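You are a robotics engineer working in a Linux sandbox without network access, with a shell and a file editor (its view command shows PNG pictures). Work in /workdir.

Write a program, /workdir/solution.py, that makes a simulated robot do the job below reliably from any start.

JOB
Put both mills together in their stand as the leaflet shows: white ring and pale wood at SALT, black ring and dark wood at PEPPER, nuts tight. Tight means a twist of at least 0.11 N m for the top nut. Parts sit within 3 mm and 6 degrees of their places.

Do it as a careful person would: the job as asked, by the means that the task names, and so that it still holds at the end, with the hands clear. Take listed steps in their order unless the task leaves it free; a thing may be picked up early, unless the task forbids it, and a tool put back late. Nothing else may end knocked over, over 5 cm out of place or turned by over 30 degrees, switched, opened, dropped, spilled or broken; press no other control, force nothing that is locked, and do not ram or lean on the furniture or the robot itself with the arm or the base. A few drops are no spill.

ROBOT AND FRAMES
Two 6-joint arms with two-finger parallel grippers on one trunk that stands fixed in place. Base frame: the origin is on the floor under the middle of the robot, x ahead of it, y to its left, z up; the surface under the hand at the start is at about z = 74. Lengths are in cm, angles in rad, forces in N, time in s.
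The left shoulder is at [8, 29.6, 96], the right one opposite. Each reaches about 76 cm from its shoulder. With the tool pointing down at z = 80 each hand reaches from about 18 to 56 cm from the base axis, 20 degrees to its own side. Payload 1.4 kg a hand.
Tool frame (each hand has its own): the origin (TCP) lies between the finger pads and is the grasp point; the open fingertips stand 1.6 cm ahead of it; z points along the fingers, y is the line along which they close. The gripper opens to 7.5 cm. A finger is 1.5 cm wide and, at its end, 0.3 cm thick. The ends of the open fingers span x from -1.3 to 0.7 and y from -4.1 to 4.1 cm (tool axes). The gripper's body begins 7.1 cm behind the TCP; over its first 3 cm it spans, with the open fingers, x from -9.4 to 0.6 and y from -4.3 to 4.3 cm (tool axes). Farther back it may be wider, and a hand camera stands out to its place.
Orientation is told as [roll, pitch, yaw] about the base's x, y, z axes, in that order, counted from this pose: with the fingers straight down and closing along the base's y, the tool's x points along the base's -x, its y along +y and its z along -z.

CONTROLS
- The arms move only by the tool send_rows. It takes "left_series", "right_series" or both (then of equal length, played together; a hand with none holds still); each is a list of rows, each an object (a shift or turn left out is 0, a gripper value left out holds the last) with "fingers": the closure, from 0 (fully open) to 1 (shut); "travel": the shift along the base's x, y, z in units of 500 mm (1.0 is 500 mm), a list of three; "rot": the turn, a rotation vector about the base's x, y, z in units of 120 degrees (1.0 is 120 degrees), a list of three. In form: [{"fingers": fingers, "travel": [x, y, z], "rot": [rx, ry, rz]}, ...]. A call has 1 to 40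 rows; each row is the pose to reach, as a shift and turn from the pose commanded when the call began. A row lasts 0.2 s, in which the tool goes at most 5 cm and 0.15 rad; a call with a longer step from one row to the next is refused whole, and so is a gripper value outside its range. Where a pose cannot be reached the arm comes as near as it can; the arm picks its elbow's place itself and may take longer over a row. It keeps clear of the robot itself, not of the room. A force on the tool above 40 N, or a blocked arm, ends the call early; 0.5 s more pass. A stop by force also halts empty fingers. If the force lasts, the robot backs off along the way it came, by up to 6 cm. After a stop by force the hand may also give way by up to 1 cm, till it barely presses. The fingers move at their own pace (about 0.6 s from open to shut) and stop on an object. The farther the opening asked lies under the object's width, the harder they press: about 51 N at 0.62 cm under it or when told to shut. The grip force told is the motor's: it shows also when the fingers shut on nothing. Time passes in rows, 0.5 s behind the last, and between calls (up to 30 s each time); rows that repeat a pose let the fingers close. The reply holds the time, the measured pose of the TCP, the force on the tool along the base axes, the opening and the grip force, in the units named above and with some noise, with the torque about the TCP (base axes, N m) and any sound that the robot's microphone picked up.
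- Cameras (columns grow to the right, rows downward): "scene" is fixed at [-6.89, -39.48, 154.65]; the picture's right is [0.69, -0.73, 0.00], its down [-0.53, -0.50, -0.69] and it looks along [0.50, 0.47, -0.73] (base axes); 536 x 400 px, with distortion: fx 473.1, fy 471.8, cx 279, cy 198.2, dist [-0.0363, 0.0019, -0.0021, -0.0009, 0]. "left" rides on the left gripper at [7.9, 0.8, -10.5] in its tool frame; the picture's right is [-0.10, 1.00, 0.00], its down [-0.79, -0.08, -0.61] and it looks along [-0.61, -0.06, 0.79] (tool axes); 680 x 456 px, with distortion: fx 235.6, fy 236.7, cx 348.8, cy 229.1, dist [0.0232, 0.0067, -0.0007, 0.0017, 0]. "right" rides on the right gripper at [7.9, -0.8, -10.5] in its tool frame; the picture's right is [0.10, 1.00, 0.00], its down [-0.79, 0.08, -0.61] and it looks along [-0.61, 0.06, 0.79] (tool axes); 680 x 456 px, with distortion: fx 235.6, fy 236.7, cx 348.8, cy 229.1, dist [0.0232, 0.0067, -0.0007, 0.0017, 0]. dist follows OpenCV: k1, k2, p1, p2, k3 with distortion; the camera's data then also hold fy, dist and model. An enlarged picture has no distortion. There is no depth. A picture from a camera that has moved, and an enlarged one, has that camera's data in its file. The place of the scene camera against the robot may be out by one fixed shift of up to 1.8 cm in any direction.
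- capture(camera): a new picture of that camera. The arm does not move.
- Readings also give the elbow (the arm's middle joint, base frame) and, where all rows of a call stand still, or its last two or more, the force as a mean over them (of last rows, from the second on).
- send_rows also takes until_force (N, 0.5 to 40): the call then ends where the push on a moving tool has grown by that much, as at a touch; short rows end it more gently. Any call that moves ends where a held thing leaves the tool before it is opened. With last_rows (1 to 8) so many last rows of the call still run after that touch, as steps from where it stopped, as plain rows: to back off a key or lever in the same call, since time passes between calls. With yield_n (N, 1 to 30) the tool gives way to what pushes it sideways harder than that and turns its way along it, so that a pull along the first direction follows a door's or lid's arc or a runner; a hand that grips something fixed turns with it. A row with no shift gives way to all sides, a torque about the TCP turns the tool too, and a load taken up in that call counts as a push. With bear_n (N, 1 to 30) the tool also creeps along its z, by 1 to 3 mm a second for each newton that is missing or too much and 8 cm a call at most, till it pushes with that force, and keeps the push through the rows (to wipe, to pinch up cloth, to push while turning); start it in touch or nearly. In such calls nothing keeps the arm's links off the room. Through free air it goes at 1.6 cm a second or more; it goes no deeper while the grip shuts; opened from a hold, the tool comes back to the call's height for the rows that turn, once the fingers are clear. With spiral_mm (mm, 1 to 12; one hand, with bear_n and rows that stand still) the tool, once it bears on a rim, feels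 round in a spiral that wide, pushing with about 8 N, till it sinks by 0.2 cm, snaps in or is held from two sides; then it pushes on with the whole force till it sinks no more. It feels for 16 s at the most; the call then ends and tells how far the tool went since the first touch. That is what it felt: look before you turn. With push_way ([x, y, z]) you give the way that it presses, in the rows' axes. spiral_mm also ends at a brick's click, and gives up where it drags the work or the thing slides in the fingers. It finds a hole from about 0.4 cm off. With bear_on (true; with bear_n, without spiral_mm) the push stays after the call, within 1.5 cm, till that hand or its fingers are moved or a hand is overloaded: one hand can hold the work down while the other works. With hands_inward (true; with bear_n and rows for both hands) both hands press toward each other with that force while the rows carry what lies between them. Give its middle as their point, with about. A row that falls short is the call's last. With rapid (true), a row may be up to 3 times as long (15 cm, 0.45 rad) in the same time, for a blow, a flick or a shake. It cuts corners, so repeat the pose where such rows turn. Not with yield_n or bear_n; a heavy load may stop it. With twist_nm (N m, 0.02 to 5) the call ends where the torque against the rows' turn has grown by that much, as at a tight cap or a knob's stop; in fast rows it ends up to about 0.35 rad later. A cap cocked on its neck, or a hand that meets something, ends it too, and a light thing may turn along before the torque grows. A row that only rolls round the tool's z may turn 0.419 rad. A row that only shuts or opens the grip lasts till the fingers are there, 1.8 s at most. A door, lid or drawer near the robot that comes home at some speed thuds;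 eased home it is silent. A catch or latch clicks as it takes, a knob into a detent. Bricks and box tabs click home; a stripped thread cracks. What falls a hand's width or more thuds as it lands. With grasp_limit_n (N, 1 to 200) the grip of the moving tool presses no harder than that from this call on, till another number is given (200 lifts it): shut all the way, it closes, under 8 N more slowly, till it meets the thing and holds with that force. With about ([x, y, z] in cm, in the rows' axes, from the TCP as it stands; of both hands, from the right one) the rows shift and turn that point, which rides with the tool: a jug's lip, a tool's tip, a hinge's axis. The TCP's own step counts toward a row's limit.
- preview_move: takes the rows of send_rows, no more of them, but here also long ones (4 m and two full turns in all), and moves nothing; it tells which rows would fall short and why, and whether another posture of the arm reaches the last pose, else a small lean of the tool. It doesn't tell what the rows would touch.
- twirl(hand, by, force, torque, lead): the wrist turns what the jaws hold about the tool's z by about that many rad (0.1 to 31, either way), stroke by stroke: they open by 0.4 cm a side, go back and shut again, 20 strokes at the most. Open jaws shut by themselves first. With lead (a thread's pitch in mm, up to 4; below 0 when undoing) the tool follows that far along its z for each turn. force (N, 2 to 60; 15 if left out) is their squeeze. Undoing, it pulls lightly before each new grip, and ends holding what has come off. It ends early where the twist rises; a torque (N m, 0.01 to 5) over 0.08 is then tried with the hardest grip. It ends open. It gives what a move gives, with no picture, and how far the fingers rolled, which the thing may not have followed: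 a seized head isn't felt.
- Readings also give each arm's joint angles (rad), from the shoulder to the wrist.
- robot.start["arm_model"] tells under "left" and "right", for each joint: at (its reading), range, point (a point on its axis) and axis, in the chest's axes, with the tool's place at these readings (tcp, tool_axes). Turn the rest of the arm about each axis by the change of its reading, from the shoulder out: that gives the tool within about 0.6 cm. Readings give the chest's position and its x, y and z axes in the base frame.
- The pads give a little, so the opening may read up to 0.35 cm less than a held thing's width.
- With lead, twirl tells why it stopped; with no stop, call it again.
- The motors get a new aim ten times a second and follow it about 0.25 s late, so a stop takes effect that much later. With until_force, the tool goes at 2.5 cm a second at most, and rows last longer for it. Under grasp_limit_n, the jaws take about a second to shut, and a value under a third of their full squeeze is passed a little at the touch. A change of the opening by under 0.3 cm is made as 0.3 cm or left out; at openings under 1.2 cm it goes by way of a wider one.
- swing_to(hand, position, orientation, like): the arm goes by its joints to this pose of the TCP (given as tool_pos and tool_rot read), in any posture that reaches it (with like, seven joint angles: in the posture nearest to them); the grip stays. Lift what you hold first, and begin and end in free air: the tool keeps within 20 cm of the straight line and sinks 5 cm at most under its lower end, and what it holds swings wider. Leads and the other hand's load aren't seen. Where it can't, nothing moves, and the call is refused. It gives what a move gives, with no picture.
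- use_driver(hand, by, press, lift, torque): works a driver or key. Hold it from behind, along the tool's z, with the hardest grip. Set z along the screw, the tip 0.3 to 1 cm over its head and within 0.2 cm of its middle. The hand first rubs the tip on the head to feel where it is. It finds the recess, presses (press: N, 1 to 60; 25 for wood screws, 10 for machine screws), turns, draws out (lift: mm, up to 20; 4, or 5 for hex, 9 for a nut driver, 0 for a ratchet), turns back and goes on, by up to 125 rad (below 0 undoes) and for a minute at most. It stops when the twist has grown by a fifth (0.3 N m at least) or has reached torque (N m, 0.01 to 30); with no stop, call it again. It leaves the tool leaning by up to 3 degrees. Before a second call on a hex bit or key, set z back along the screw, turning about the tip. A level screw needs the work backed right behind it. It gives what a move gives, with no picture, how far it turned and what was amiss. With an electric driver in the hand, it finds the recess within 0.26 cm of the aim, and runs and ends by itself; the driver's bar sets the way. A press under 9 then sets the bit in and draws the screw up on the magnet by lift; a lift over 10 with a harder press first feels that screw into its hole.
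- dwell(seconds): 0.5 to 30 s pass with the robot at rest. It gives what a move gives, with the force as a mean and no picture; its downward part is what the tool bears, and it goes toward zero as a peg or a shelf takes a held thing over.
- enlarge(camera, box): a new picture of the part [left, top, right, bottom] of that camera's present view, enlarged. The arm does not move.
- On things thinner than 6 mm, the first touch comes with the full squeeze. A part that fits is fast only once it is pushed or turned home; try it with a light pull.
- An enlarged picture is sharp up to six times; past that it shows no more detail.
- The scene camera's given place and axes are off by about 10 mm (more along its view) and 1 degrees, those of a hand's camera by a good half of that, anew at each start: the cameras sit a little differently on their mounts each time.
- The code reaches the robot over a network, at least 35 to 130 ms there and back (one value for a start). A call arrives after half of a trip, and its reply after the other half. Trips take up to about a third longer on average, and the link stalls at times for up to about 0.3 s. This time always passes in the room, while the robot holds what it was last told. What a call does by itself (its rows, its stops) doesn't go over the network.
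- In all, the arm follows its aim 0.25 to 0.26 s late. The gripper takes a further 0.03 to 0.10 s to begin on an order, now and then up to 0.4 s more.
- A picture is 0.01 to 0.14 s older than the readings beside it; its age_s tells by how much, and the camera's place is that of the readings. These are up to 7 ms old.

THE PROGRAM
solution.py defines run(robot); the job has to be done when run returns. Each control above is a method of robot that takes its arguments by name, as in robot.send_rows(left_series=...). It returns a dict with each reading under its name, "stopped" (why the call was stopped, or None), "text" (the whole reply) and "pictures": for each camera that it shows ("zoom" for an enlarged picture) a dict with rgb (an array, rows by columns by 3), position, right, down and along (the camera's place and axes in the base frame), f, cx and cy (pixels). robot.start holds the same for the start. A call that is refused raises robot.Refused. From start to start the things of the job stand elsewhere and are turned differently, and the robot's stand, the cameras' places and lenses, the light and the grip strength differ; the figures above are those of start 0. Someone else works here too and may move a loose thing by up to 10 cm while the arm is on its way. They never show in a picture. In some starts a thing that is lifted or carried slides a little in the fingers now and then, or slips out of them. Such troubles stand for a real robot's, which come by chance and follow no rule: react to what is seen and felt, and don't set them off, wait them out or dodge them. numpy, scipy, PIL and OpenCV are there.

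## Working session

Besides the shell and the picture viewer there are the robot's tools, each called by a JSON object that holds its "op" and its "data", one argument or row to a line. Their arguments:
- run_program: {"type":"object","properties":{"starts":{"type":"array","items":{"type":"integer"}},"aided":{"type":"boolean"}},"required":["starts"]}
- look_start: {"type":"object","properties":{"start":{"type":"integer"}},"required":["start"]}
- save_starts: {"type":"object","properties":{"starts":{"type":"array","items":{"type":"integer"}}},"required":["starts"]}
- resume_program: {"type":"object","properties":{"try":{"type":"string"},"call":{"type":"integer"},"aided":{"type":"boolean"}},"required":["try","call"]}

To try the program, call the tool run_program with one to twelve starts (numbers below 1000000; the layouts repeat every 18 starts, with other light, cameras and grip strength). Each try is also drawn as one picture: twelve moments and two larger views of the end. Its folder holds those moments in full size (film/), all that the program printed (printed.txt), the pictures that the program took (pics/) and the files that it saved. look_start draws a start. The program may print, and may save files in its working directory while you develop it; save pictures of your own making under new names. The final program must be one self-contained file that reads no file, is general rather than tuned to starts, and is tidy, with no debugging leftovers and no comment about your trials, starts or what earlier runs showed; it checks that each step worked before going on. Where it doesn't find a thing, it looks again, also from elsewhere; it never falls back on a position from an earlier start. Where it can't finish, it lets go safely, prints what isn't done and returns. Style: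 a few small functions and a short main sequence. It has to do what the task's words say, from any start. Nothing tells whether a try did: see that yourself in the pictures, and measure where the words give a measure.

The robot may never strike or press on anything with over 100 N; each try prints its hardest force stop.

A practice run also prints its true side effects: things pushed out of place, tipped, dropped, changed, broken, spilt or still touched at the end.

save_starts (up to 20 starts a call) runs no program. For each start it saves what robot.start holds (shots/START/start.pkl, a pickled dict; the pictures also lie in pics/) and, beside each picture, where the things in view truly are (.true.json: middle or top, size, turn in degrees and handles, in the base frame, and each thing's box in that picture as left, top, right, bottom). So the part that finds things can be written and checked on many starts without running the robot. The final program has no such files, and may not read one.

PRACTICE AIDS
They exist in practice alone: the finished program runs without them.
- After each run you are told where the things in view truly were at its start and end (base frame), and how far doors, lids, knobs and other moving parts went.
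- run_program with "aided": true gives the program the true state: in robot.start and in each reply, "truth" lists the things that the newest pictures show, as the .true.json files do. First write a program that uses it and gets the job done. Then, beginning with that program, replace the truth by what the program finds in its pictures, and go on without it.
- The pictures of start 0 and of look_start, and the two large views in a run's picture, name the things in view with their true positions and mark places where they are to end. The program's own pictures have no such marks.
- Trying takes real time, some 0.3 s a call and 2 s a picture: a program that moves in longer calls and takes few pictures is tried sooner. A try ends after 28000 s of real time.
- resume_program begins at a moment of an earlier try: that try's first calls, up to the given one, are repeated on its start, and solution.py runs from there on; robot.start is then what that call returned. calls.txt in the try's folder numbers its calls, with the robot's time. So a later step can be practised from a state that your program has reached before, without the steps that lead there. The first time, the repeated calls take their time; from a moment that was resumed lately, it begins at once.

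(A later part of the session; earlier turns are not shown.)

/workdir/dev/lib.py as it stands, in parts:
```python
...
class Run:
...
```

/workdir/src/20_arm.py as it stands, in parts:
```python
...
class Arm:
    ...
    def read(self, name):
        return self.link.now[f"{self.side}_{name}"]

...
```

```bash
cd /workdir && cat dev/hooks.py dev/show.py dev/lib.py && ls runs/018_start6 runs/018_start6/film | head -40
```

```text
# ======================= dev hooks
import pickle, time, traceback, io
np.set_printoptions(precision=2, suppress=True, linewidth=220)
LOG = []; _T0 = time.time(); _N = {'pic': 0, 'call': 0}; _LINK = []; _B = []
_TXT = open('log.txt', 'w')
def dbg(*a):
    t = _LINK[0].now['clock'] if _LINK else 0
    print(f"[{_N['call']:4d} p{_N['pic']:3d} {t:6.1f}]", *a, file=_TXT, flush=True)
def save_log(): pickle.dump(LOG, open('log.pkl', 'wb'))
_call = Link.call
def call(self, control, **a):
    if not _LINK: _LINK.append(self)
    r = _call(self, control, **a); _N['call'] += 1
    if control in ('enlarge', 'capture'): _N['pic'] += 1
    LOG.append(dict(kind='call', n=_N['call'], control=control, side=[k for k in a if 'series' in k], opts={k: v for k, v in a.items() if 'series' not in k},
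                    now={k: v for k, v in r.items() if k not in ('pictures', 'arm_model')}))
    if r['stopped']: dbg('STOPPED', control, r['stopped'])
    for line in r['text'].split('\n'):
        if any(w in line.lower() for w in ('sound', 'thud', 'crack', 'click', 'short', 'heard')): dbg('TEXT', line[:200])
    return r
Link.call = call
def shape_name(s):
    if isinstance(s, Fingers): return ('Fingers', 2 * s.half)
    if s is SPINDLE.foot: return 'FOOT'
    for k, v in globals().items():
        if v is s and k.isupper(): return k
_view = View.__init__
def view_init(self, picture, pose, arm):
    _view(self, picture, pose, arm); self.index = _N['pic'] - 1
    LOG.append(dict(kind='view', index=self.index, pose=pose, truth=_LINK[0].now.get('truth'), side=arm.side, reading=arm.reading, slack=arm.slack,
                    tool=arm.pose, width=arm.width, table_tint=arm.table_tint, fingers=[(shape_name(h), p) for h, p in self.fingers]))
View.__init__ = view_init
_fit = Fit.__init__
def fit_init(self, view, shape, T, cov, hiders=()):
    _fit(self, view, shape, T, cov, hiders)
    LOG.append(dict(kind='fit', index=view.index, cam=view.pose, shape=shape_name(shape), T=T, cov=cov, hiders=[(shape_name(h), p) for h, p in hiders],
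                    pose=self.pose, post=self.cov, quality=self.quality, visible=self.visible))
Fit.__init__ = fit_init
def truth(word): return [t for t in (_LINK[0].now.get('truth') or []) if word in t['name']]
_G = [np.zeros(3)]
def tr_of(word, near):
    c = truth(word)
    return min(c, key=lambda t: norm(np.array(t['centre']) + _G[0] - near)) if c else None
def tshow(part, tag, arm=None):
    P = arm.part_pose if arm else part.pose; mid = carry(P, part.kind.shape.middle[None])[0]; t = tr_of(part.kind.name, mid)
    s = f"  {tag:7s} {part.kind.name} foot {P[:3, 3]} ax {np.degrees(P[:2, 2]).round(1)}"
    if t: s += f" | err {mid - _G[0] - t['centre']} z {t['foot_top_z'][0]} tilt {t['tilt']} yaw {t['yaw']}"
    if part.kind is SPINDLES: s += f" myyaw {np.degrees(yaw_of(P)):.1f}"
    if arm: s += f" | w {arm.width} F {np.round(arm.read('ft_force')).astype(int)}"
    dbg(s)
def traced(name, after=None, before=None):
    f = globals()[name]
    def g(*a, **k):
        n = _N['call']
        if before: before(*a, **k)
        r = f(*a, **k)
        if after: after(r, _N['call'] - n, *a, **k)
        return r
    globals()[name] = g
_settle = Arm.settle
def settle(self, goal, point, within, tries=10):
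    n = _N['call']; r = _settle(self, goal, point, within, tries); off = displacement(self.pose @ shift(*point), goal @ shift(*point))
    LOG.append(dict(kind='settle', ok=r, n=_N['call'] - n, within=within, off=off))
    if not r: dbg('   settle failed; off mm', off[:3] * 10, 'deg', np.degrees(off[3:]))
    return r
Arm.settle = settle
_measure = measure; _QUIET = [0]
def measure(views, guesses, hiders):
    before, cams = [g.pose for g in guesses], [v.pose for v in views]; _measure(views, guesses, hiders)
    if not _QUIET[0]:
        dbg('    m', [v.index for v in views], *[f"{shape_name(g.shape)} q{np.round(g.qualities, 2)} d{displacement(b @ shift(*g.shape.middle), g.pose @ shift(*g.shape.middle))[:3].round(2)}" for g, b in zip(guesses, before)],
            *[f"cam{((v.pose @ inv(c) @ shift(*guesses[0].middle))[:3, 3] - guesses[0].middle).round(2)}" for v, c in list(zip(views, cams))[1:]])
def after_cal(r, n, bench):
    st = [t for e in LOG if e['kind'] == 'view' for t in e['truth'] or [] if 'stand' in t['name']]
    dbg('CAL stand', bench.stand[:3, 3], np.degrees(yaw_of(bench.stand)).round(1), 'salt', bench.mills[0].socket, 'truth', st and (st[-1]['centre'], st[-1]['yaw']))
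    if st: _G[0] = np.r_[bench.stand[:2, 3] - st[-1]['centre'][:2], 0]
traced('calibrate', after_cal)
_observe = Calibration.observe
def observe(self, arm):
    b = arm.pose; ok = _observe(self, arm); f = [e for e in LOG if e['kind'] == 'fit'][-1]; d = displacement(b, arm.pose)
    dbg('  cal', arm.side, ok, 'q %.2f vis %.2f' % (f['quality'], f['visible']), 'shift', d[:3], np.degrees(d[3:])); return ok
Calibration.observe = observe
traced('measure_mount', lambda r, n, arm: dbg('mount', arm.side, arm.mount[:3, 3] - arm.given_mount[:3, 3], np.round([e['quality'] for e in LOG if e['kind'] == 'fit'][-3:], 2), 'tint', arm.table_tint))
traced('gather', lambda *a: _QUIET.__setitem__(0, 0), lambda *a: _QUIET.__setitem__(0, 1))
traced('survey', lambda r, n, b: dbg('SURVEY', [(p.kind.name[:2] + {None: '', True: 'P', False: 'D'}[None if p.pale is None else bool(p.pale)], *p.foot[:2].round(1).tolist(), *([] if p.stands else ['tilt', int(np.degrees(np.arccos(p.pose[2, 2])))])) for p in b.parts], 'missing', [k.name for k in b.missing()], 'leaflet', b.leaflet is not NO_LEAFLET))
traced('pick_up', lambda r, n, b, m: r or dbg('  replan'), lambda b, m: dbg('PICK', m.part.kind.name, m.arm.side, m.part.foot, 'angle', np.degrees(np.arccos(-m.hold.pose[2, 2])).round(), 'score %.1f' % m.score, 'to', None if m.place is None else m.place if m.place.ndim == 1 else m.place[:3, 3]))
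traced('put_in', lambda r, n, b, arm, mill: dbg('  put_in', r), lambda b, arm, mill: dbg('PUT', arm.held.kind.name, mill.name, b.socket(mill)))
traced('locate', lambda r, n, b, part, view, play: play < 0.15 and tshow(part, 'locate'))
traced('check_grip', lambda r, n, bench, arm: tshow(arm.held, 'grip', arm))
traced('find_square', lambda r, n, arm: (dbg('   square', [(round(float(np.degrees(wrap(yaw_of(e['pose']), np.pi / 2)))), round(float(e['quality']), 2)) for e in sorted([e for e in LOG if e['kind'] == 'fit'][-9:], key=lambda e: -e['quality'])[:5]]), tshow(arm.held, 'square', arm)))
traced('find_gate', lambda r, n, b, hands, mill, gate: dbg('   gate', r, 'from socket', (r - b.socket(mill))[:2]))
traced('enter', lambda r, n, b, hands, *a: tshow(hands[0].held, 'in', hands[0]))
traced('lower', lambda r, n, arm, place: dbg('   lower', n, 'above %.2f' % r, 'off', (arm.part_pose - place)[:2, 3]))
traced('watch', lambda r, n, b, arm, *a: dbg('   watch', r, arm.side, arm.pose[:3, 3]))
traced('sits', lambda r, n, b, mill, part, v: tshow(part, f'sits {r}'))
traced('stroke', lambda r, n, arm, start, turns: dbg('   stroke', r, len(turns), 'Tz', arm.read('ft_torque')[2], 'w', arm.width, 'F', np.round(arm.read('ft_force')).astype(int), 'left', np.degrees(wrap(yaw_of(arm.part_pose) - yaw_of(start) + turns[-1])).round(), [(t['foot_top_z'][0], t['yaw'], t['tilt']) for t in [tr_of('nut', start[:3, 3])] if t]))
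traced('gap_under_nut', lambda r, n, *a: dbg('   gap %.2f' % r))
traced('screw_on', None, lambda b, mill: dbg('SCREW', mill.name))
traced('set_down', lambda r, n, *a: dbg('  set down'))
traced('fetch', None, lambda b, nut: dbg('FETCH', nut.foot))
traced('take_stock', lambda r, n, b, mill: dbg('STOCK', mill.name, mill.begun, '->', len(mill.parts)))
traced('is_stuck', lambda r, n, b, mill, part, v: (_QUIET.__setitem__(0, 0), tshow(part, f'stuck {r}')), lambda *a: _QUIET.__setitem__(0, 1))
def state_of(b):
    idx = lambda p: next((i for i, q in enumerate(b.parts) if q is p), None)
    return dict(arms=[dict(errors=a.errors, slack=a.slack, ahead=a.ahead, mount=a.mount, given_mount=a.given_mount, table_tint=a.table_tint) for a in b.arms],
                parts=[(KINDS.index(p.kind), p.pale, p.pose) for p in b.parts], stand=b.stand, leaflet=b.leaflet, known=b.known,
                table=None if b.table is None else (b.table[::4, ::4] * 100).astype(np.int8), G=_G[0],
                mills=[dict(socket=m.socket, tight=m.tight, begun=m.begun, parts=[idx(p) for p in m.parts.values()]) for m in b.mills],
                held=[a.held and (idx(a.held), a.held.kind.holds.index(a.hold), a.in_hand) for a in b.arms])
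_next = next_step; MAX_TROUBLE = [4]
def next_step(b):
    LOG.append(dict(kind='state', call=_N['call'], state=state_of(b))); save_log()
    try: return _next(b)
    except Trouble as t:
        dbg('TROUBLE', t, '@', [f.name for f in traceback.extract_tb(t.__traceback__) if f.name not in ('g', 'next_step')]); MAX_TROUBLE[0] -= 1
        if MAX_TROUBLE[0] < 0: return True
        raise
_run = run
def run(robot):
    try: _run(robot)
    except Exception: dbg(traceback.format_exc()); print(traceback.format_exc()[-400:])
    finally: save_log(); dbg('END real', round(time.time() - _T0))
"""python3 dev/show.py [cols scale] RUN:pic ... : pictures with all fits made in them (cyan prior, red result)"""
exec(open('/workdir/dev/lib.py').read())
A=sys.argv[1:]; cols,scale=(int(A.pop(0)),float(A.pop(0))) if ':' not in A[0] else (3,.75); R={}; ims=[]
for a in A:
    d,ps=a.split(':'); d=d if '_' in d else d.replace('/','_start'); r=R.setdefault(d,None) or Run(d); R[d]=r
    for p in map(int,ps.split(',')):
        F=[e for e in r.fits if e['index']==p]; F=list({str(e['shape']):e for e in sorted(F,key=lambda e:e['quality'])}.values())
        v=r.view(p,F[0]['cam'] if F else None); items=[]
        for e in F:
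            h=[(get_shape(n),q) for n,q in e['hiders']]; sh=get_shape(e['shape']); M=v.pose@inv(e['cam'])
            items+=[(sh,M@e['T'],(255,200,0),h),(sh,M@e['pose'],(0,0,255),h)]
        ims.append(label(draw(v,items),f"{d} p{p} {v.side}\n"+' '.join(f"{e['shape']} {e['quality']:.2f}" for e in F)))
sheet(ims,'/workdir/tmp/a.png',cols,scale)
import glob,json,pickle,sys,os,time
for f in sorted(glob.glob('/workdir/src/*.py')): exec(compile(open(f).read(),f,'exec'))
np.set_printoptions(precision=2, suppress=True, linewidth=220)
class _A: table_tint=None; width=0; pose=shift(0,0,-100)
NOARM=_A(); NOARM.other=NOARM
def load_pic(f):
    c=json.load(open(f[:-4]+'.json')); c['rgb']=cv2.imread(f)[:,:,::-1]; return c
def load_view(f,pose=None):
    c=load_pic(f); return View(c,camera_pose(c) if pose is None else pose,NOARM)
def draw(view,items,z=1):
    im=cv2.resize(view.rgb.astype(np.uint8)[:,:,::-1].copy(),None,fx=z,fy=z,interpolation=cv2.INTER_CUBIC)
    for shape,T,col,*h in items:
        tr=Trace(view,shape,T,h[0] if h else ())
        for u,v in tr.pixels: cv2.circle(im,(int(((u+.5)*z-.5)*16),int(((v+.5)*z-.5)*16)),14,col,-1,cv2.LINE_AA,4)
    return im
def label(im,t):
    for k,l in enumerate(t.split('\n')):
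        cv2.putText(im,l,(4,16+18*k),0,0.55,(0,0,0),3,cv2.LINE_AA); cv2.putText(im,l,(4,16+18*k),0,0.55,(0,255,255),1,cv2.LINE_AA)
    return im
def sheet(ims,out,cols=3,scale=1.0):
    ims=[cv2.resize(i,None,fx=scale,fy=scale,interpolation=cv2.INTER_AREA) if scale!=1 else i for i in ims]
    h=max(i.shape[0] for i in ims); w=max(i.shape[1] for i in ims); rows=-(-len(ims)//cols)
    S=np.zeros((rows*h,cols*w,3),np.uint8)
    for k,i in enumerate(ims): S[k//cols*h:k//cols*h+i.shape[0],k%cols*w:k%cols*w+i.shape[1]]=i
    cv2.imwrite(out,S)
from scipy.spatial import cKDTree
def measured_edges(view,shape,T,width=2.0,hiders=()):
    tr=Trace(view,shape,T,hiders); where,st=tr.peaks(view,int(3*width+2))
    w=st*np.exp(-0.5*(where/width)**2); j=w.argmax(1); i=np.arange(len(j)); k=w[i,j]>0.25
    return (tr.pixels+where[i,j][:,None]*tr.normals)[k],tr.normals[k]
def edge_res(view,shape,T,px,nn):
    eye=carry(inv(T),view.eye[None])[0]; sc=view.f/norm(eye-shape.middle)
    P,Tg,_=shape.edges(eye,1.5/sc); W=carry(T,P); u=view.project(W); a=unit(view.project(W+1e-3*Tg@T[:3,:3].T)-u); n=a[:,::-1]*[1,-1]
    f=lambda u,n:np.c_[u,4*(n[:,0]**2-n[:,1]**2),8*n[:,0]*n[:,1]]
    j=cKDTree(f(u,n)).query(f(px,nn))[1]; sg=np.sign((n[j]*nn).sum(1))
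    return ((px-u[j])*n[j]).sum(1)*sg,sc
def fit_shape(make,x0,sd,obs,rounds=4,widths=(3,2,1.5,1.2)):
    """obs: list of [view,T,cov,hiders]; Schur-complement Gauss-Newton"""
    x=np.array(x0,float); x0=x.copy(); sd=np.array(sd,float)*np.ones(len(x)); T0=[o[1].copy() for o in obs]
    for w in widths:
        E=[measured_edges(o[0],make(x),o[1],w,o[3]) for o in obs]
        for it in range(2):
            H=np.diag(1/sd**2); g=-(x-x0)/sd**2; back=[]; allr=[]
            shapes=[make(x+np.eye(len(x))[k]*0.004) for k in range(len(x))]; sh=make(x)
            for o,(px,nn),t0 in zip(obs,E,T0):
                v,T,cov=o[:3]
                if len(px)<10: back.append(None); continue
                r,sc=edge_res(v,sh,T,px,nn); allr.append(r)
                A=np.stack([(edge_res(v,s,T,px,nn)[0]-r)/0.004 for s in shapes],-1); A=np.clip(A,-3*sc,3*sc)
                B=np.stack([(edge_res(v,sh,T@from_twist(d*5e-4),px,nn)[0]-r)/5e-4 for d in np.eye(6)],-1)
                wt=1/(1+(r/(w/2))**2)/0.7**2
                Hb=(B.T*wt)@B+inv(cov); gb=-(B.T*wt)@r-inv(cov)@to_twist(inv(t0)@T); C=(A.T*wt)@B
                H+=(A.T*wt)@A-C@inv(Hb)@C.T; g+=-(A.T*wt)@r-C@inv(Hb)@gb; back.append((Hb,gb,C))
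            dx=np.linalg.solve(H,g); x+=dx
            for o,b in zip(obs,back):
                if b: o[1]=o[1]@from_twist(np.linalg.solve(b[0],b[1]-b[2].T@dx))
        print('w',w,'med',np.median(abs(np.concatenate(allr))).round(3),np.round(x,3).tolist())
    print('sd',np.sqrt(np.diag(inv(H))).round(3).tolist())
    return x
class Run:
    def __init__(s,d):
        s.d=d if d.startswith('/') else '/workdir/runs/'+d; s.log=pickle.load(open(s.d+'/log.pkl','rb'))
        s.files=[f for f in sorted(glob.glob(s.d+'/pics/*.png'),key=lambda f:int(os.path.basename(f).split('_')[0])) if not os.path.basename(f).startswith('000')]
        s.views={e['index']:e for e in s.log if e['kind']=='view'}; s.fits=[e for e in s.log if e['kind']=='fit']
    def view(s,i,pose=None):
        e=s.views[i]; v=load_view(s.files[i],e['pose'] if pose is None else pose)
        for k in ('side','reading','slack','tool','width','index','truth','table_tint'): setattr(v,k,e.get(k))
        v.fingers=[(get_shape(n),p) for n,p in e['fingers']] if 'fingers' in e else [(Fingers(v.width),v.tool)]
        return v
    def show(s,e,z=1,extra=()):
        v=s.view(e['index'],e['cam']); h=[(get_shape(n),p) for n,p in e['hiders']]; sh=get_shape(e['shape'])
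        return label(draw(v,[(sh,e['T'],(255,200,0),h),(sh,e['pose'],(0,0,255),h),*extra],z),f"{s.d[-12:]} p{e['index']} {e['shape']} q{e['quality']:.2f} v{e['visible']:.2f}")
def get_shape(n): return Fingers(n[1]) if isinstance(n,tuple) else SPINDLE.foot if n=='FOOT' else globals()[n]
def survey_views(s):
    r=Run(f'008_start{s}'); cal=[e for e in r.log if e['kind']=='cal'][-1]; out=[]
    for i,e in r.views.items():
        if e.get('tag')=='survey':
            err=cal['x'][3:].reshape(2,-1)[int(e['side']=='right')]
            tool=true_pose(e['side'],e['reading'],err,e['slack']); v=r.view(i,tool@cal['mounts'][e['side']][0]); v.tool=tool; v.raw=e['pose']; v.fingers=[(Fingers(v.width),tool)]; out.append(v)
    for side in SHOULDERS:
        V=[v for v in out if v.side==side]; t=np.median(tints(np.vstack([v.rgb[:300:4,::4] for v in V[:2]+V[6:8]])).reshape(-1,3),0)
        for v in V: v.table_tint=t
    return out
def things(s): return json.load(open(f'/workdir/shots/{s}/pics/000_scene.true.json'))['things']

class FakeRobot:
    def __init__(s,n): s.start=pickle.load(open(f'/workdir/shots/{n}/start.pkl','rb'))
def true_stand(s):
    t=[t for t in things(s) if 'stand' in t['name']][0]; return upright([*t['centre'][:2],76],rad(t['yaw']))

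def true_bench(s):
    b=Bench(FakeRobot(s)); b.stand=true_stand(s); T=things(s)
    b.mills[0].socket,b.mills[1].socket=STAND.SOCKETS
    for k in KINDS:
        for t in T:
            if k.name in t['name']:
                if t.get('tilt',0)>20: print('   tilted',t)
                b.parts.append(Part(k,None,upright([*t['centre'][:2],TABLE],rad(t['yaw']))))
    b.table=np.ones(CELLS.shape[:2],np.float32)
    M=pickle.load(open('/workdir/tmp/maps.pkl','rb'))
    if s in M: b.table,b.leaflet=M[s]
    else: b.leaflet=block(shift(200,0,TABLE),(20,100,27))
    return b
runs/018_start6:
calls.txt
film
film.png
log.pkl
log.txt
pics
printed.txt
solution.py

runs/018_start6/film:
00_0s.png
01_40s.png
02_91s.png
03_143s.png
04_209s.png
05_296s.png
06_369s.png
07_507s.png
08_706s.png
09_878s.png
10_1032s.png
11_1174s.png
```

```bash
cd /workdir && grep -n "does not sit" runs/018_start6/log.txt | cut -c1-200; n=$(grep -n "does not sit" runs/018_start6/log.txt | head -1 | cut -d: -f1); sed -n "$((n-60)),$((n+3))p" runs/018_start6/log.txt | cut -c1-260
```

```text
288:[ 587 p171  895.6] TROUBLE the nut does not sit right @ ['add_part', 'put_in']
[ 463 p150  669.0]    gap 0.30
[ 466 p150  676.3]    stroke False 19 Tz 0.03 w 2.06 F [ 1 -1  0] left 0.0 [(89.8, 103.0, 0)]
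[ 470 p151  683.4]     m [150] NUT q[0.87] d[-0.   -0.02 -0.04] HEAD q[0.97] d[ 0.01 -0.   -0.01]
[ 470 p151  683.4]    gap 0.26
[ 473 p151  690.5]    stroke False 19 Tz 0.11 w 2.02 F [-7  2  1] left 0.0 [(89.8, -32.0, 0)]
[ 477 p152  697.7]     m [151] NUT q[0.86] d[-0.01 -0.   -0.03] HEAD q[0.97] d[-0.   -0.01  0.01]
[ 477 p152  697.7]    gap 0.23
[ 482 p152  706.5]    stroke False 19 Tz 0.07 w 2.06 F [-5  2  0] left 0.0 [(89.7, -167.0, 1)]
[ 486 p153  713.6]     m [152] NUT q[0.86] d[-0.01 -0.01 -0.05] HEAD q[0.97] d[-0.03 -0.01 -0.02]
[ 486 p153  713.6]    gap 0.20
[ 489 p153  721.1]    stroke False 19 Tz 0.07 w 2.09 F [-7  3  0] left -0.0 [(89.7, 58.0, 1)]
[ 493 p154  728.1]     m [153] NUT q[0.91] d[-0.    0.01 -0.02] HEAD q[0.97] d[0.02 0.   0.02]
[ 493 p154  728.1]    gap 0.16
[ 495 p154  734.5]    stroke False 19 Tz 0.05 w 2.06 F [-8  3 -1] left -0.0 [(89.7, -77.0, 0)]
[ 499 p155  741.5]     m [154] NUT q[0.9] d[-0.02 -0.   -0.04] HEAD q[0.97] d[-0.01  0.02 -0.01]
[ 499 p155  741.5]    gap 0.12
[ 502 p155  748.8]    stroke False 19 Tz 0.05 w 2.02 F [-6  2  0] left -0.0 [(89.6, 149.0, 0)]
[ 506 p156  755.8]     m [155] NUT q[0.87] d[ 0.    0.   -0.03] HEAD q[0.97] d[0.01 0.   0.01]
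[ 506 p156  755.8]    gap 0.09
[ 510 p156  763.9]    stroke False 19 Tz 0.07 w 2.06 F [-8  2  1] left -0.0 [(89.6, 13.0, 0)]
[ 514 p157  770.9]     m [156] NUT q[0.9] d[-0.   -0.02 -0.05] HEAD q[0.96] d[-0.   -0.03 -0.01]
[ 514 p157  770.9]    gap 0.05
[ 517 p157  778.1]    stroke False 19 Tz 0.05 w 2.11 F [-6  2  0] left 0.0 [(89.6, -121.0, 1)]
[ 521 p158  785.1]     m [157] NUT q[0.9] d[-0.02  0.02 -0.04] HEAD q[0.96] d[-0.03  0.04 -0.01]
[ 521 p158  785.1]    gap 0.01
[ 526 p158  793.9]    stroke False 19 Tz 0.08 w 2.06 F [-6  2  0] left 0.0 [(89.5, 105.0, 1)]
[ 530 p159  800.9]     m [158] NUT q[0.91] d[ 0.01 -0.03 -0.02] HEAD q[0.97] d[-0.04  0.04 -0.  ]
[ 530 p159  800.9]    gap -0.00
[ 533 p159  808.0]    stroke False 19 Tz 0.08 w 2.04 F [-3  0  0] left 0.0 [(89.5, -30.0, 0)]
[ 537 p160  815.0]     m [159] NUT q[0.94] d[-0.01  0.02 -0.05] HEAD q[0.97] d[-0.01  0.   -0.01]
[ 537 p160  815.0]    gap -0.05
[ 540 p160  822.1]    stroke False 19 Tz 0.05 w 2.09 F [-8  2  0] left -0.0 [(89.4, -165.0, 0)]
[ 544 p161  829.3]     m [160] NUT q[0.96] d[ 0.02 -0.   -0.02] HEAD q[0.97] d[ 0.01 -0.01  0.02]
[ 544 p161  829.3]    gap -0.09
[ 547 p161  837.6] STOPPED send_rows stopped in row 15 (left hand): the torque grew by the amount asked; the commanded pose is now the measured one
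[ 547 p161  837.6]    stroke True 19 Tz -0.05 w 2.04 F [ 3 -2  2] left 35.0 [(89.4, 112.0, 1)]
[ 551 p162  844.7]     m [161] NUT q[0.86] d[ 0.04 -0.05 -0.01] HEAD q[0.96] d[ 0.02 -0.04  0.  ]
[ 551 p162  844.7]    gap -0.10
[ 554 p162  848.7] STOPPED send_rows stopped in row 3 (left hand): the torque grew by the amount asked; the commanded pose is now the measured one
[ 554 p162  848.7]    stroke True 19 Tz -0.03 w 2.09 F [-3  2 -2] left 128.0 [(89.4, 112.0, 0)]
[ 557 p162  852.3] PICK nut left [ 51.98 -13.72  73.98] angle 44.0 score 4.9 to None
[ 560 p163  858.6]     m [162] NUT q[0.91] d[ 0.1   0.24 -0.01]
[ 562 p164  860.6]     m [163] NUT q[0.9] d[-0.15 -0.2  -0.03]
[ 564 p165  861.8]     m [164] NUT q[0.84] d[ 0.06 -0.02  0.01]
[ 566 p166  863.1]     m [165] NUT q[0.89] d[-0.07  0.   -0.09]
[ 566 p166  863.1]   locate  nut foot [ 51.92 -13.7   73.85] ax [-0.   0.1] | err [-0.29 -0.01 -0.15] z 74.0 tilt 0 yaw 80.0
[ 570 p167  868.4]     m [166] NUT q[0.88] d[0.07 0.02 0.08]
[ 570 p167  868.4]     m [166] NUT q[0.88] d[ 0.12 -0.    0.07]
[ 570 p167  868.4]   grip    nut foot [ 52.06 -13.72  76.56] ax [-0.7  0.3] | err [-0.16 -0.03  0.06] z 76.5 tilt 0 yaw 80.0 | w 2.09 F [ 0 -1 -2]
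[ 570 p167  868.4] PUT nut pepper [58.15  4.79 76.  ]
[ 572 p167  878.2]    watch True right [53.12 -8.04 94.27]
[ 573 p168  878.2]     m [167] NUT q[0.87] d[ 0.02 -0.01 -0.  ]
[ 573 p168  878.2]     m [167] NUT q[0.87] d[ 0.05 -0.02 -0.01]
[ 573 p168  878.2]   grip    nut foot [58.13  4.9  92.46] ax [0.4 0.1] | err [-0.07 -0.11 -0.04] z 92.4 tilt 1 yaw 90.0 | w 2.09 F [ 3 -2  0]
[ 577 p170  880.1]     m [168, 169] NUT q[0.91 0.65] d[ 0.05 -0.01 -0.01] HEAD q[0.89 0.87] d[ 0.08 -0.05  0.02] cam[ 0.11  0.29 -0.06]
[ 577 p170  880.1]    gate [58.18  4.72 90.42] from socket [ 0.03 -0.07]
[ 581 p170  884.3]   in      nut foot [58.25  4.65 90.26] ax [-0.3  0.3] | err [ 0.04 -0.06 -0.14] z 90.4 tilt 0 yaw 89.0 | w 2.06 F [-3  2  1]
[ 583 p170  892.0]    stroke False 9 Tz 0.06 w 2.06 F [-9  1 -1] left -0.0 [(90.4, 29.0, 0)]
[ 587 p171  895.6]     m [170] NUT q[0.11] d[0. 0. 0.]
[ 587 p171  895.6]   sits False nut foot [58.18  4.72 90.53] ax [0. 0.] | err [11.47  1.71  1.13] z 89.4 tilt 0 yaw 112.0
[ 587 p171  895.6] TROUBLE the nut does not sit right @ ['add_part', 'put_in']
[ 625 p195  939.1]     m [173, 174, 185, 186] STAND q[0.91 0.75 0.75 0.83] d[-0.14  0.   -0.  ] cam[-0.03 -0.01 -0.02] cam[-0.12  0.09  0.03] cam[-0.12  0.08  0.04]
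[ 627 p195  946.7]    watch True left [46.41 12.19 92.5 ]
[ 628 p196  946.7]     m [195] NUT q[0.97] d[-0.04 -0.02 -0.11]
```

```bash
cd /workdir && python3 dev/show.py 3 0.75 018/6:168,169,170 && sed -n 288,330p runs/018_start6/log.txt | cut -c1-330; python3 - <<'E'
exec(open('dev/lib.py').read())
r=Run('018_start6')
for e in r.log:
    if e['kind']=='call' and 577<=e['n']<=588:
        n=e['now']; t=[ (t['centre'],t['tilt'],t['yaw'],t['foot_top_z']) for t in n.get('truth') or [] if 'nut' in t['name']]
        print(e['n'],e['control'],e['side'],e['opts'],n['clock'],n['left_tool_pos'],n['left_width'],n['left_ft_force'],t)
E
```

```text
[ 587 p171  895.6] TROUBLE the nut does not sit right @ ['add_part', 'put_in']
[ 625 p195  939.1]     m [173, 174, 185, 186] STAND q[0.91 0.75 0.75 0.83] d[-0.14  0.   -0.  ] cam[-0.03 -0.01 -0.02] cam[-0.12  0.09  0.03] cam[-0.12  0.08  0.04]
[ 627 p195  946.7]    watch True left [46.41 12.19 92.5 ]
[ 628 p196  946.7]     m [195] NUT q[0.97] d[-0.04 -0.02 -0.11]
[ 628 p196  946.7]   sits True nut foot [46.67  3.01 89.29] ax [-1.5 -1.2] | err [-0.06 -0.02 -0.11] z 89.4 tilt 0 yaw 112.0
[ 628 p196  946.7] STOCK salt 5 -> 5
[ 629 p196  949.8]    watch True left [57.73 13.79 92.67]
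[ 630 p197  949.8]     m [196] NUT q[0.] d[0. 0. 0.]
[ 630 p197  949.8]   sits False nut foot [58.15  4.79 89.4 ] ax [0. 0.] | err [11.44  1.78  0.  ] z 89.4 tilt 0 yaw 112.0
[ 630 p197  949.8]   stuck False nut foot [58.15  4.79 89.9 ] ax [0. 0.] | err [11.44  1.78  0.5 ] z 89.4 tilt 0 yaw 112.0
[ 630 p197  949.8]     m [196] HEAD q[0.94] d[-0.22 -0.13  0.06]
[ 630 p197  949.8]   sits True head foot [58.15  4.79 85.  ] ax [0. 0.] | err [-0.06 -0.02  0.  ] z 85.0 tilt 0 yaw 116.0
[ 630 p197  949.8] STOCK pepper 5 -> 4
[ 630 p197  949.8] SURVEY [('sp', 46.7, 3.0), ('riP', 46.7, 3.0), ('baP', 46.7, 3.0), ('heP', 46.7, 3.0), ('nu', 46.7, 3.0), ('sp', 58.1, 4.8), ('riD', 58.1, 4.8), ('baD', 58.1, 4.8), ('heD', 58.1, 4.8), ('nu', 39.3, -14.2)] missing [] leaflet True
[ 630 p197  949.8] PICK nut left [ 39.26 -14.18  73.97] angle 44.0 score 4.9 to None
[ 633 p198  957.9]     m [197] NUT q[0.47] d[0. 0. 0.]
[ 633 p198  957.9]     m [197] NUT q[0.47] d[0. 0. 0.]
[ 633 p198  957.9] TROUBLE the nut is not where it was @ ['add_part', 'pick_up', 'locate']
[ 672 p222 1004.5]     m [200, 201, 212, 213] STAND q[0.91 0.76 0.75 0.84] d[-0.12  0.   -0.  ] cam[-0.03 -0.01 -0.01] cam[-0.06  0.16  0.12] cam[-0.03  0.16  0.13]
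[ 674 p222 1013.8]    watch True left [38.1   6.73 91.78]
[ 675 p223 1013.8]     m [222] NUT q[0.94] d[ 0.01  0.01 -0.1 ]
[ 675 p223 1013.8]   sits True nut foot [46.69  3.02 89.3 ] ax [0.2 0.2] | err [-0.02  0.02 -0.1 ] z 89.4 tilt 0 yaw 112.0
[ 675 p223 1013.8] STOCK salt 5 -> 5
[ 676 p223 1020.2]    watch True left [57.95 13.93 92.74]
[ 677 p224 1020.2]     m [223] NUT q[0.] d[0. 0. 0.]
[ 677 p224 1020.2]   sits False nut foot [58.15  4.79 89.4 ] ax [0. 0.] | err [11.44  1.78  0.  ] z 89.4 tilt 0 yaw 112.0
[ 677 p224 1020.2]   stuck True nut foot [57.54  4.51 90.83] ax [ 1.  -0.4] | err [10.85  1.49  1.43] z 89.4 tilt 0 yaw 112.0
[ 677 p224 1020.2] STOCK pepper 5 -> 4
[ 677 p224 1020.2] SURVEY [('sp', 46.7, 3.0), ('riP', 46.7, 3.0), ('baP', 46.7, 3.0), ('heP', 46.7, 3.0), ('nu', 46.7, 3.0), ('sp', 58.1, 4.8), ('riD', 58.1, 4.8), ('baD', 58.1, 4.8), ('heD', 58.1, 4.8), ('nu', 57.5, 4.5)] missing [] leaflet True
[ 677 p224 1020.2] PICK nut left [57.54  4.51 90.83] angle 38.0 score 4.5 to None
[ 680 p225 1027.0]     m [224] NUT q[0.33] d[0. 0. 0.]
[ 680 p225 1027.0]     m [224] NUT q[0.3] d[0. 0. 0.]
[ 680 p225 1027.0] TROUBLE the nut is not where it was @ ['add_part', 'pick_up', 'locate']
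[ 718 p249 1070.5]     m [227, 228, 239, 240] STAND q[0.93 0.76 0.76 0.83] d[-0.14 -0.   -0.  ] cam[-0.04 -0.01 -0.  ] cam[-0.12  0.1   0.04] cam[-0.12  0.1   0.04]
[ 720 p249 1080.0]    watch True left [37.91  6.97 91.88]
[ 721 p250 1080.0]     m [249] NUT q[0.92] d[ 0.03  0.16 -0.04]
[ 721 p250 1080.0]   sits True nut foot [46.72  3.18 89.36] ax [ 0.  -0.8] | err [ 0.01  0.16 -0.04] z 89.4 tilt 0 yaw 112.0
[ 721 p250 1080.0] STOCK salt 5 -> 5
[ 722 p250 1086.6]    watch True left [57.9  13.86 92.5 ]
[ 723 p251 1086.6]     m [250] NUT q[0.] d[0. 0. 0.]
[ 723 p251 1086.6]   sits False nut foot [58.15  4.79 89.4 ] ax [0. 0.] | err [11.44  1.78  0.  ] z 89.4 tilt 0 yaw 112.0
[ 723 p251 1086.6]   stuck False nut foot [58.41  5.08 90.58] ax [-1.4 -0. ] | err [11.69  2.07  1.18] z 89.4 tilt 0 yaw 112.0
[ 723 p251 1086.6]     m [250] HEAD q[0.94] d[-0.23 -0.11  0.02]Traceback (most recent call last):
  File "<stdin>", line 6, in <module>
KeyError: 'clock'
```

View /workdir/tmp/a.png

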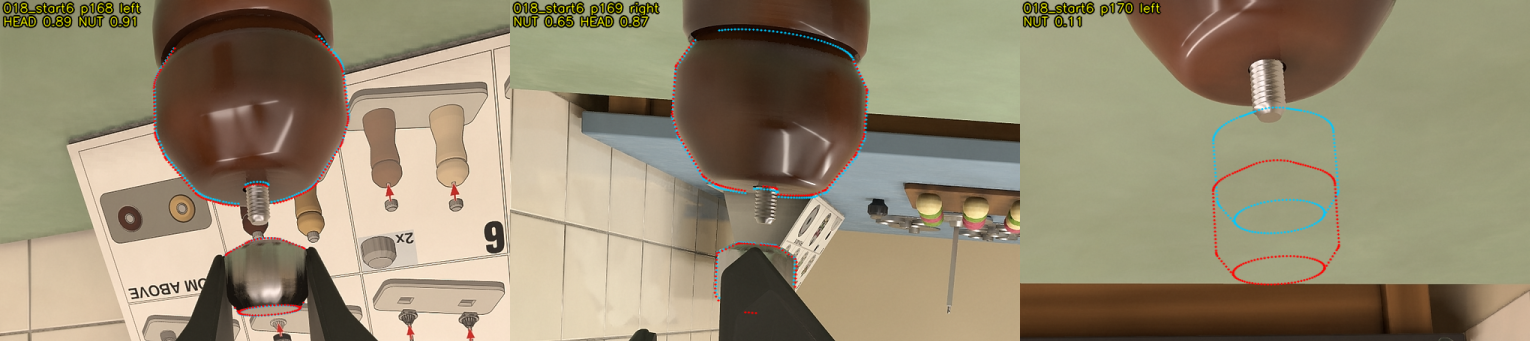

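```bash
cd /workdir && for d in runs/017_start* runs/018_start*; do grep -B12 -A2 "  in      nut" $d/log.txt | grep -E "gate|in      nut|stroke" | awk -v d=$(basename $d) '{sub(/^\[[^]]*\] */,""); print d, $0}' | sed -E 's/from socket//; s/ax \[[^]]*\]//; s/tilt/t/' | cut -c1-150 | awk '/gate/{g=$0; n++; next} /in  /{print substr(g,1,48), "tries", n, substr($0, index($0,"foot")); n=0; next} {print "      ", substr($0,index($0,"stroke"))}'; done
```

```text
017_start0 gate [53.09 11.27 90.43]  [-0.04  0.0 tries 1 foot [53.08 11.27 89.9 ]  | err [-0.02 -0.08 -0.1 ] z 90.0 t 0 yaw -178.0 | w 2.06 F [-2  0  1]
       stroke False 11 Tz 0.02 w 2.06 F [-2  0  0] left 0.0 [(90.0, 107.0, 0)]
017_start0 gate [52.11 22.9  90.37]  [0.02 0.12] tries 1 foot [52.04 22.84 89.9 ]  | err [-0.06 -0.01 -0.1 ] z 90.0 t 0 yaw -163.0 | w 2.1 F [-1  0  2]
       stroke False 11 Tz 0.04 w 2.1 F [-6  0 -1] left 0.0 [(90.0, 122.0, 0)]
017_start2 gate [33.85  7.78 90.38]  [-0.03  0.0 tries 1 foot [33.87  7.74 89.92]  | err [ 0.08 -0.01 -0.08] z 90.0 t 0 yaw -86.0 | w 2.04 F [-2 -2  0]
       stroke False 11 Tz 0.07 w 2.04 F [-4 -6 -2] left 0.0 [(90.0, -160.0, 0)]
017_start2 gate [45.31  5.   90.34]  [ 0.12 -0.1 tries 1 foot [45.26  5.   89.89]  | err [ 0.07 -0.07 -0.11] z 90.0 t 0 yaw -5.0 | w 2.1 F [-1  2  1]
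       stroke False 11 Tz 0.05 w 2.1 F [-7  2 -2] left -0.0 [(90.0, -80.0, 1)]
017_start5 gate [51.46  4.48 90.41]  [ 0.   -0.0 tries 1 foot [51.42  4.53 89.89]  | err [ 0.01  0.09 -0.11] z 90.0 t 1 yaw 127.0 | w 2.05 F [-3  1  0]
       stroke False 11 Tz 0.07 w 2.03 F [1 0 1] left 0.0 [(90.0, 53.0, 1)]
017_start5 gate [40.15  7.02 90.42]  [0.03 0.03] tries 1 foot [40.13  6.95 89.94]  | err [-0.08 -0.07 -0.06] z 90.0 t 0 yaw -177.0 | w 2.11 F [-1 -1  1]
       stroke False 11 Tz 0.06 w 2.11 F [-3 -5 -2] left 0.0 [(90.0, 108.0, 0)]
017_start9 gate [51.32 17.86 90.39]  [0.15 0.08] tries 1 foot [51.31 17.84 89.91]  | err [-0.05  0.06 -0.09] z 90.0 t 1 yaw -74.0 | w 2.11 F [-3  0 -1]
       stroke False 11 Tz 0.04 w 2.11 F [-2  0  0] left -0.0 [(90.0, -149.0, 0)]
017_start9 gate [51.44  6.3  90.35]  [0.07 0.11] tries 1 foot [51.44  6.26 90.07]  | err [ 0.07 -0.02 -0.13] z 90.2 t 1 yaw -56.0 | w 2.08 F [-1 -1  1]
       stroke False 11 Tz 0.06 w 2.08 F [-5 -7 -2] left 0.0 [(90.0, -130.0, 0)]
018_start1 gate [56.43  6.39 90.5 ]  [0.19 0.01] tries 1 foot [56.4   6.45 89.93]  | err [ 0.06  0.12 -0.07] z 90.0 t 0 yaw 123.0 | w 2.06 F [-4  3 -1]
       stroke False 12 Tz 0.03 w 2.06 F [ 7 -2  3] left -0.0 [(90.0, 39.0, 1)]
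018_start1 gate [44.67  6.29 90.42]  [0.03 0.01] tries 1 foot [44.6   6.26 89.88]  | err [-0.03  0.13 -0.12] z 90.0 t 0 yaw -177.0 | w 2.1 F [-6 -5 -2]
       stroke False 11 Tz 0.04 w 2.1 F [-4 -6 -2] left 0.0 [(90.0, 108.0, 0)]
018_start10 gate [51.2  26.91 90.38]  [0.06 0.25 tries 1 foot [51.13 26.92 89.94]  | err [-0.14  0.08 -0.06] z 90.0 t 0 yaw -92.0 | w 2.1 F [-1  0  1]
       stroke False 11 Tz 0.03 w 2.1 F [-5 -1 -2] left 0.0 [(90.0, -167.0, 0)]
018_start10 gate [53.19 15.28 90.33]  [0.18 0.07 tries 1 foot [53.18 15.3  89.85]  | err [ 0.11  0.15 -0.15] z 90.0 t 1 yaw -40.0 | w 2.1 F [-2  1  2]
       stroke False 11 Tz 0.02 w 2.1 F [-7 -2 -2] left 0.0 [(90.0, -115.0, 1)]
018_start11 gate [57.61 18.92 90.36]  [0.25 0.14 tries 1 foot [57.74 18.88 90.16]  | err [ 0.13 -0.02 -0.24] z 90.4 t 3 yaw 167.0 | w 2.09 F [0 0 1]
       stroke False 11 Tz 0.04 w 2.09 F [-6 -3 -2] left -0.0 [(90.0, 93.0, 1)]
018_start15 gate [56.15  2.54 90.46]  [0.24 0.2  tries 1 foot [56.23  2.52 90.23]  | err [ 0.02  0.02 -0.17] z 90.4 t 2 yaw 150.0 | w 2.07 F [1 0 2]
       stroke False 11 Tz 0.04 w 2.07 F [-9  2 -2] left -0.0 [(90.0, 74.0, 0)]
018_start15 gate [44.49  3.67 90.35]  [0.1  0.01 tries 1 foot [44.4   3.68 89.87]  | err [-0.   -0.01 -0.13] z 90.0 t 0 yaw -45.0 | w 2.04 F [-2 -2  0]
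       stroke False 11 Tz 0.09 w 2.04 F [-4 -6 -1] left 0.0 [(90.0, -120.0, 0)]
018_start22 gate [57.86  0.25 90.4 ]  [0.13 0.18 tries 1 foot [57.77  0.27 89.88]  | err [-0.02  0.11 -0.12] z 90.0 t 0 yaw -10.0 | w 2.05 F [-4 -2 -1]
       stroke False 11 Tz 0.05 w 2.05 F [-4 -3  0] left 0.0 [(90.0, -85.0, 1)]
018_start3 gate [50.24 18.99 90.47]  [0.11 0.01] tries 1 foot [50.16 18.99 89.9 ]  | err [ 0.08  0.02 -0.1 ] z 90.0 t 0 yaw 115.0 | w 2.1 F [-4  2 -1]
       stroke False 11 Tz 0.07 w 2.1 F [-5 -1 -1] left 0.0 [(90.0, 40.0, 0)]
018_start3 gate [61.61 16.86 90.39]  [0.1  0.12] tries 1 foot [61.49 16.86 89.91]  | err [-0.   -0.01 -0.09] z 90.0 t 0 yaw -15.0 | w 2.07 F [-6  2  0]
       stroke False 12 Tz 0.1 w 2.07 F [-9  0 -1] left 0.0 [(90.0, -97.0, 0)]
018_start31 gate [ 49.44 -28.66  90.37]  [ 0.14  tries 1 foot [ 49.42 -28.64  89.94]  | err [ 0.02 -0.03 -0.06] z 90.0 t 0 yaw -94.0 | w 2.08 F [-3  0  0]
       stroke False 11 Tz 0.03 w 2.08 F [-4 -1 -2] left 0.0 [(90.0, -169.0, 0)]
018_start31 gate [ 42.97 -18.96  90.38]  [0.26 0 tries 2 foot [ 42.89 -19.01  89.89]  | err [ 0.19  0.01 -0.11] z 90.0 t 0 yaw -90.0 | w 2.04 F [0 0 2]
       stroke False 12 Tz 0.05 w 2.04 F [0 1 1] left -0.0 [(90.0, -172.0, 1)]
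018_start6 gate [46.87  3.03 90.38]  [0.19 0.01] tries 1 foot [46.82  3.03 89.89]  | err [ 0.02  0.11 -0.11] z 90.0 t 0 yaw 133.0 | w 2.09 F [-5  4  0]
       stroke False 11 Tz 0.1 w 2.09 F [-8  3 -2] left 0.0 [(90.0, 58.0, 0)]
018_start6 gate [58.18  4.72 90.42]  [ 0.03 -0.0 tries 1 foot [58.25  4.65 90.26]  | err [ 0.04 -0.06 -0.14] z 90.4 t 0 yaw 89.0 | w 2.06 F [-3  2  1]
       stroke False 9 Tz 0.06 w 2.06 F [-9  1 -1] left -0.0 [(90.4, 29.0, 0)]
018_start7 gate [55.92 12.67 90.4 ]  [0.08 0.2 ] tries 1 foot [55.89 12.68 90.23]  | err [ 0.06  0.06 -0.17] z 90.3 t 0 yaw 176.0 | w 2.05 F [0 0 2]
       stroke False 11 Tz 0.08 w 2.05 F [-7  0 -2] left 0.0 [(90.0, 101.0, 1)]
018_start7 gate [55.3   1.1  90.42]  [0.08 0.21] tries 1 foot [55.22  0.99 90.09]  | err [ 0.09  0.09 -0.11] z 90.1 t 1 yaw -104.0 | w 2.09 F [2 1 1]
       stroke False 11 Tz 0.08 w 2.09 F [-7 -7 -1] left 0.0 [(90.0, -179.0, 0)]
```

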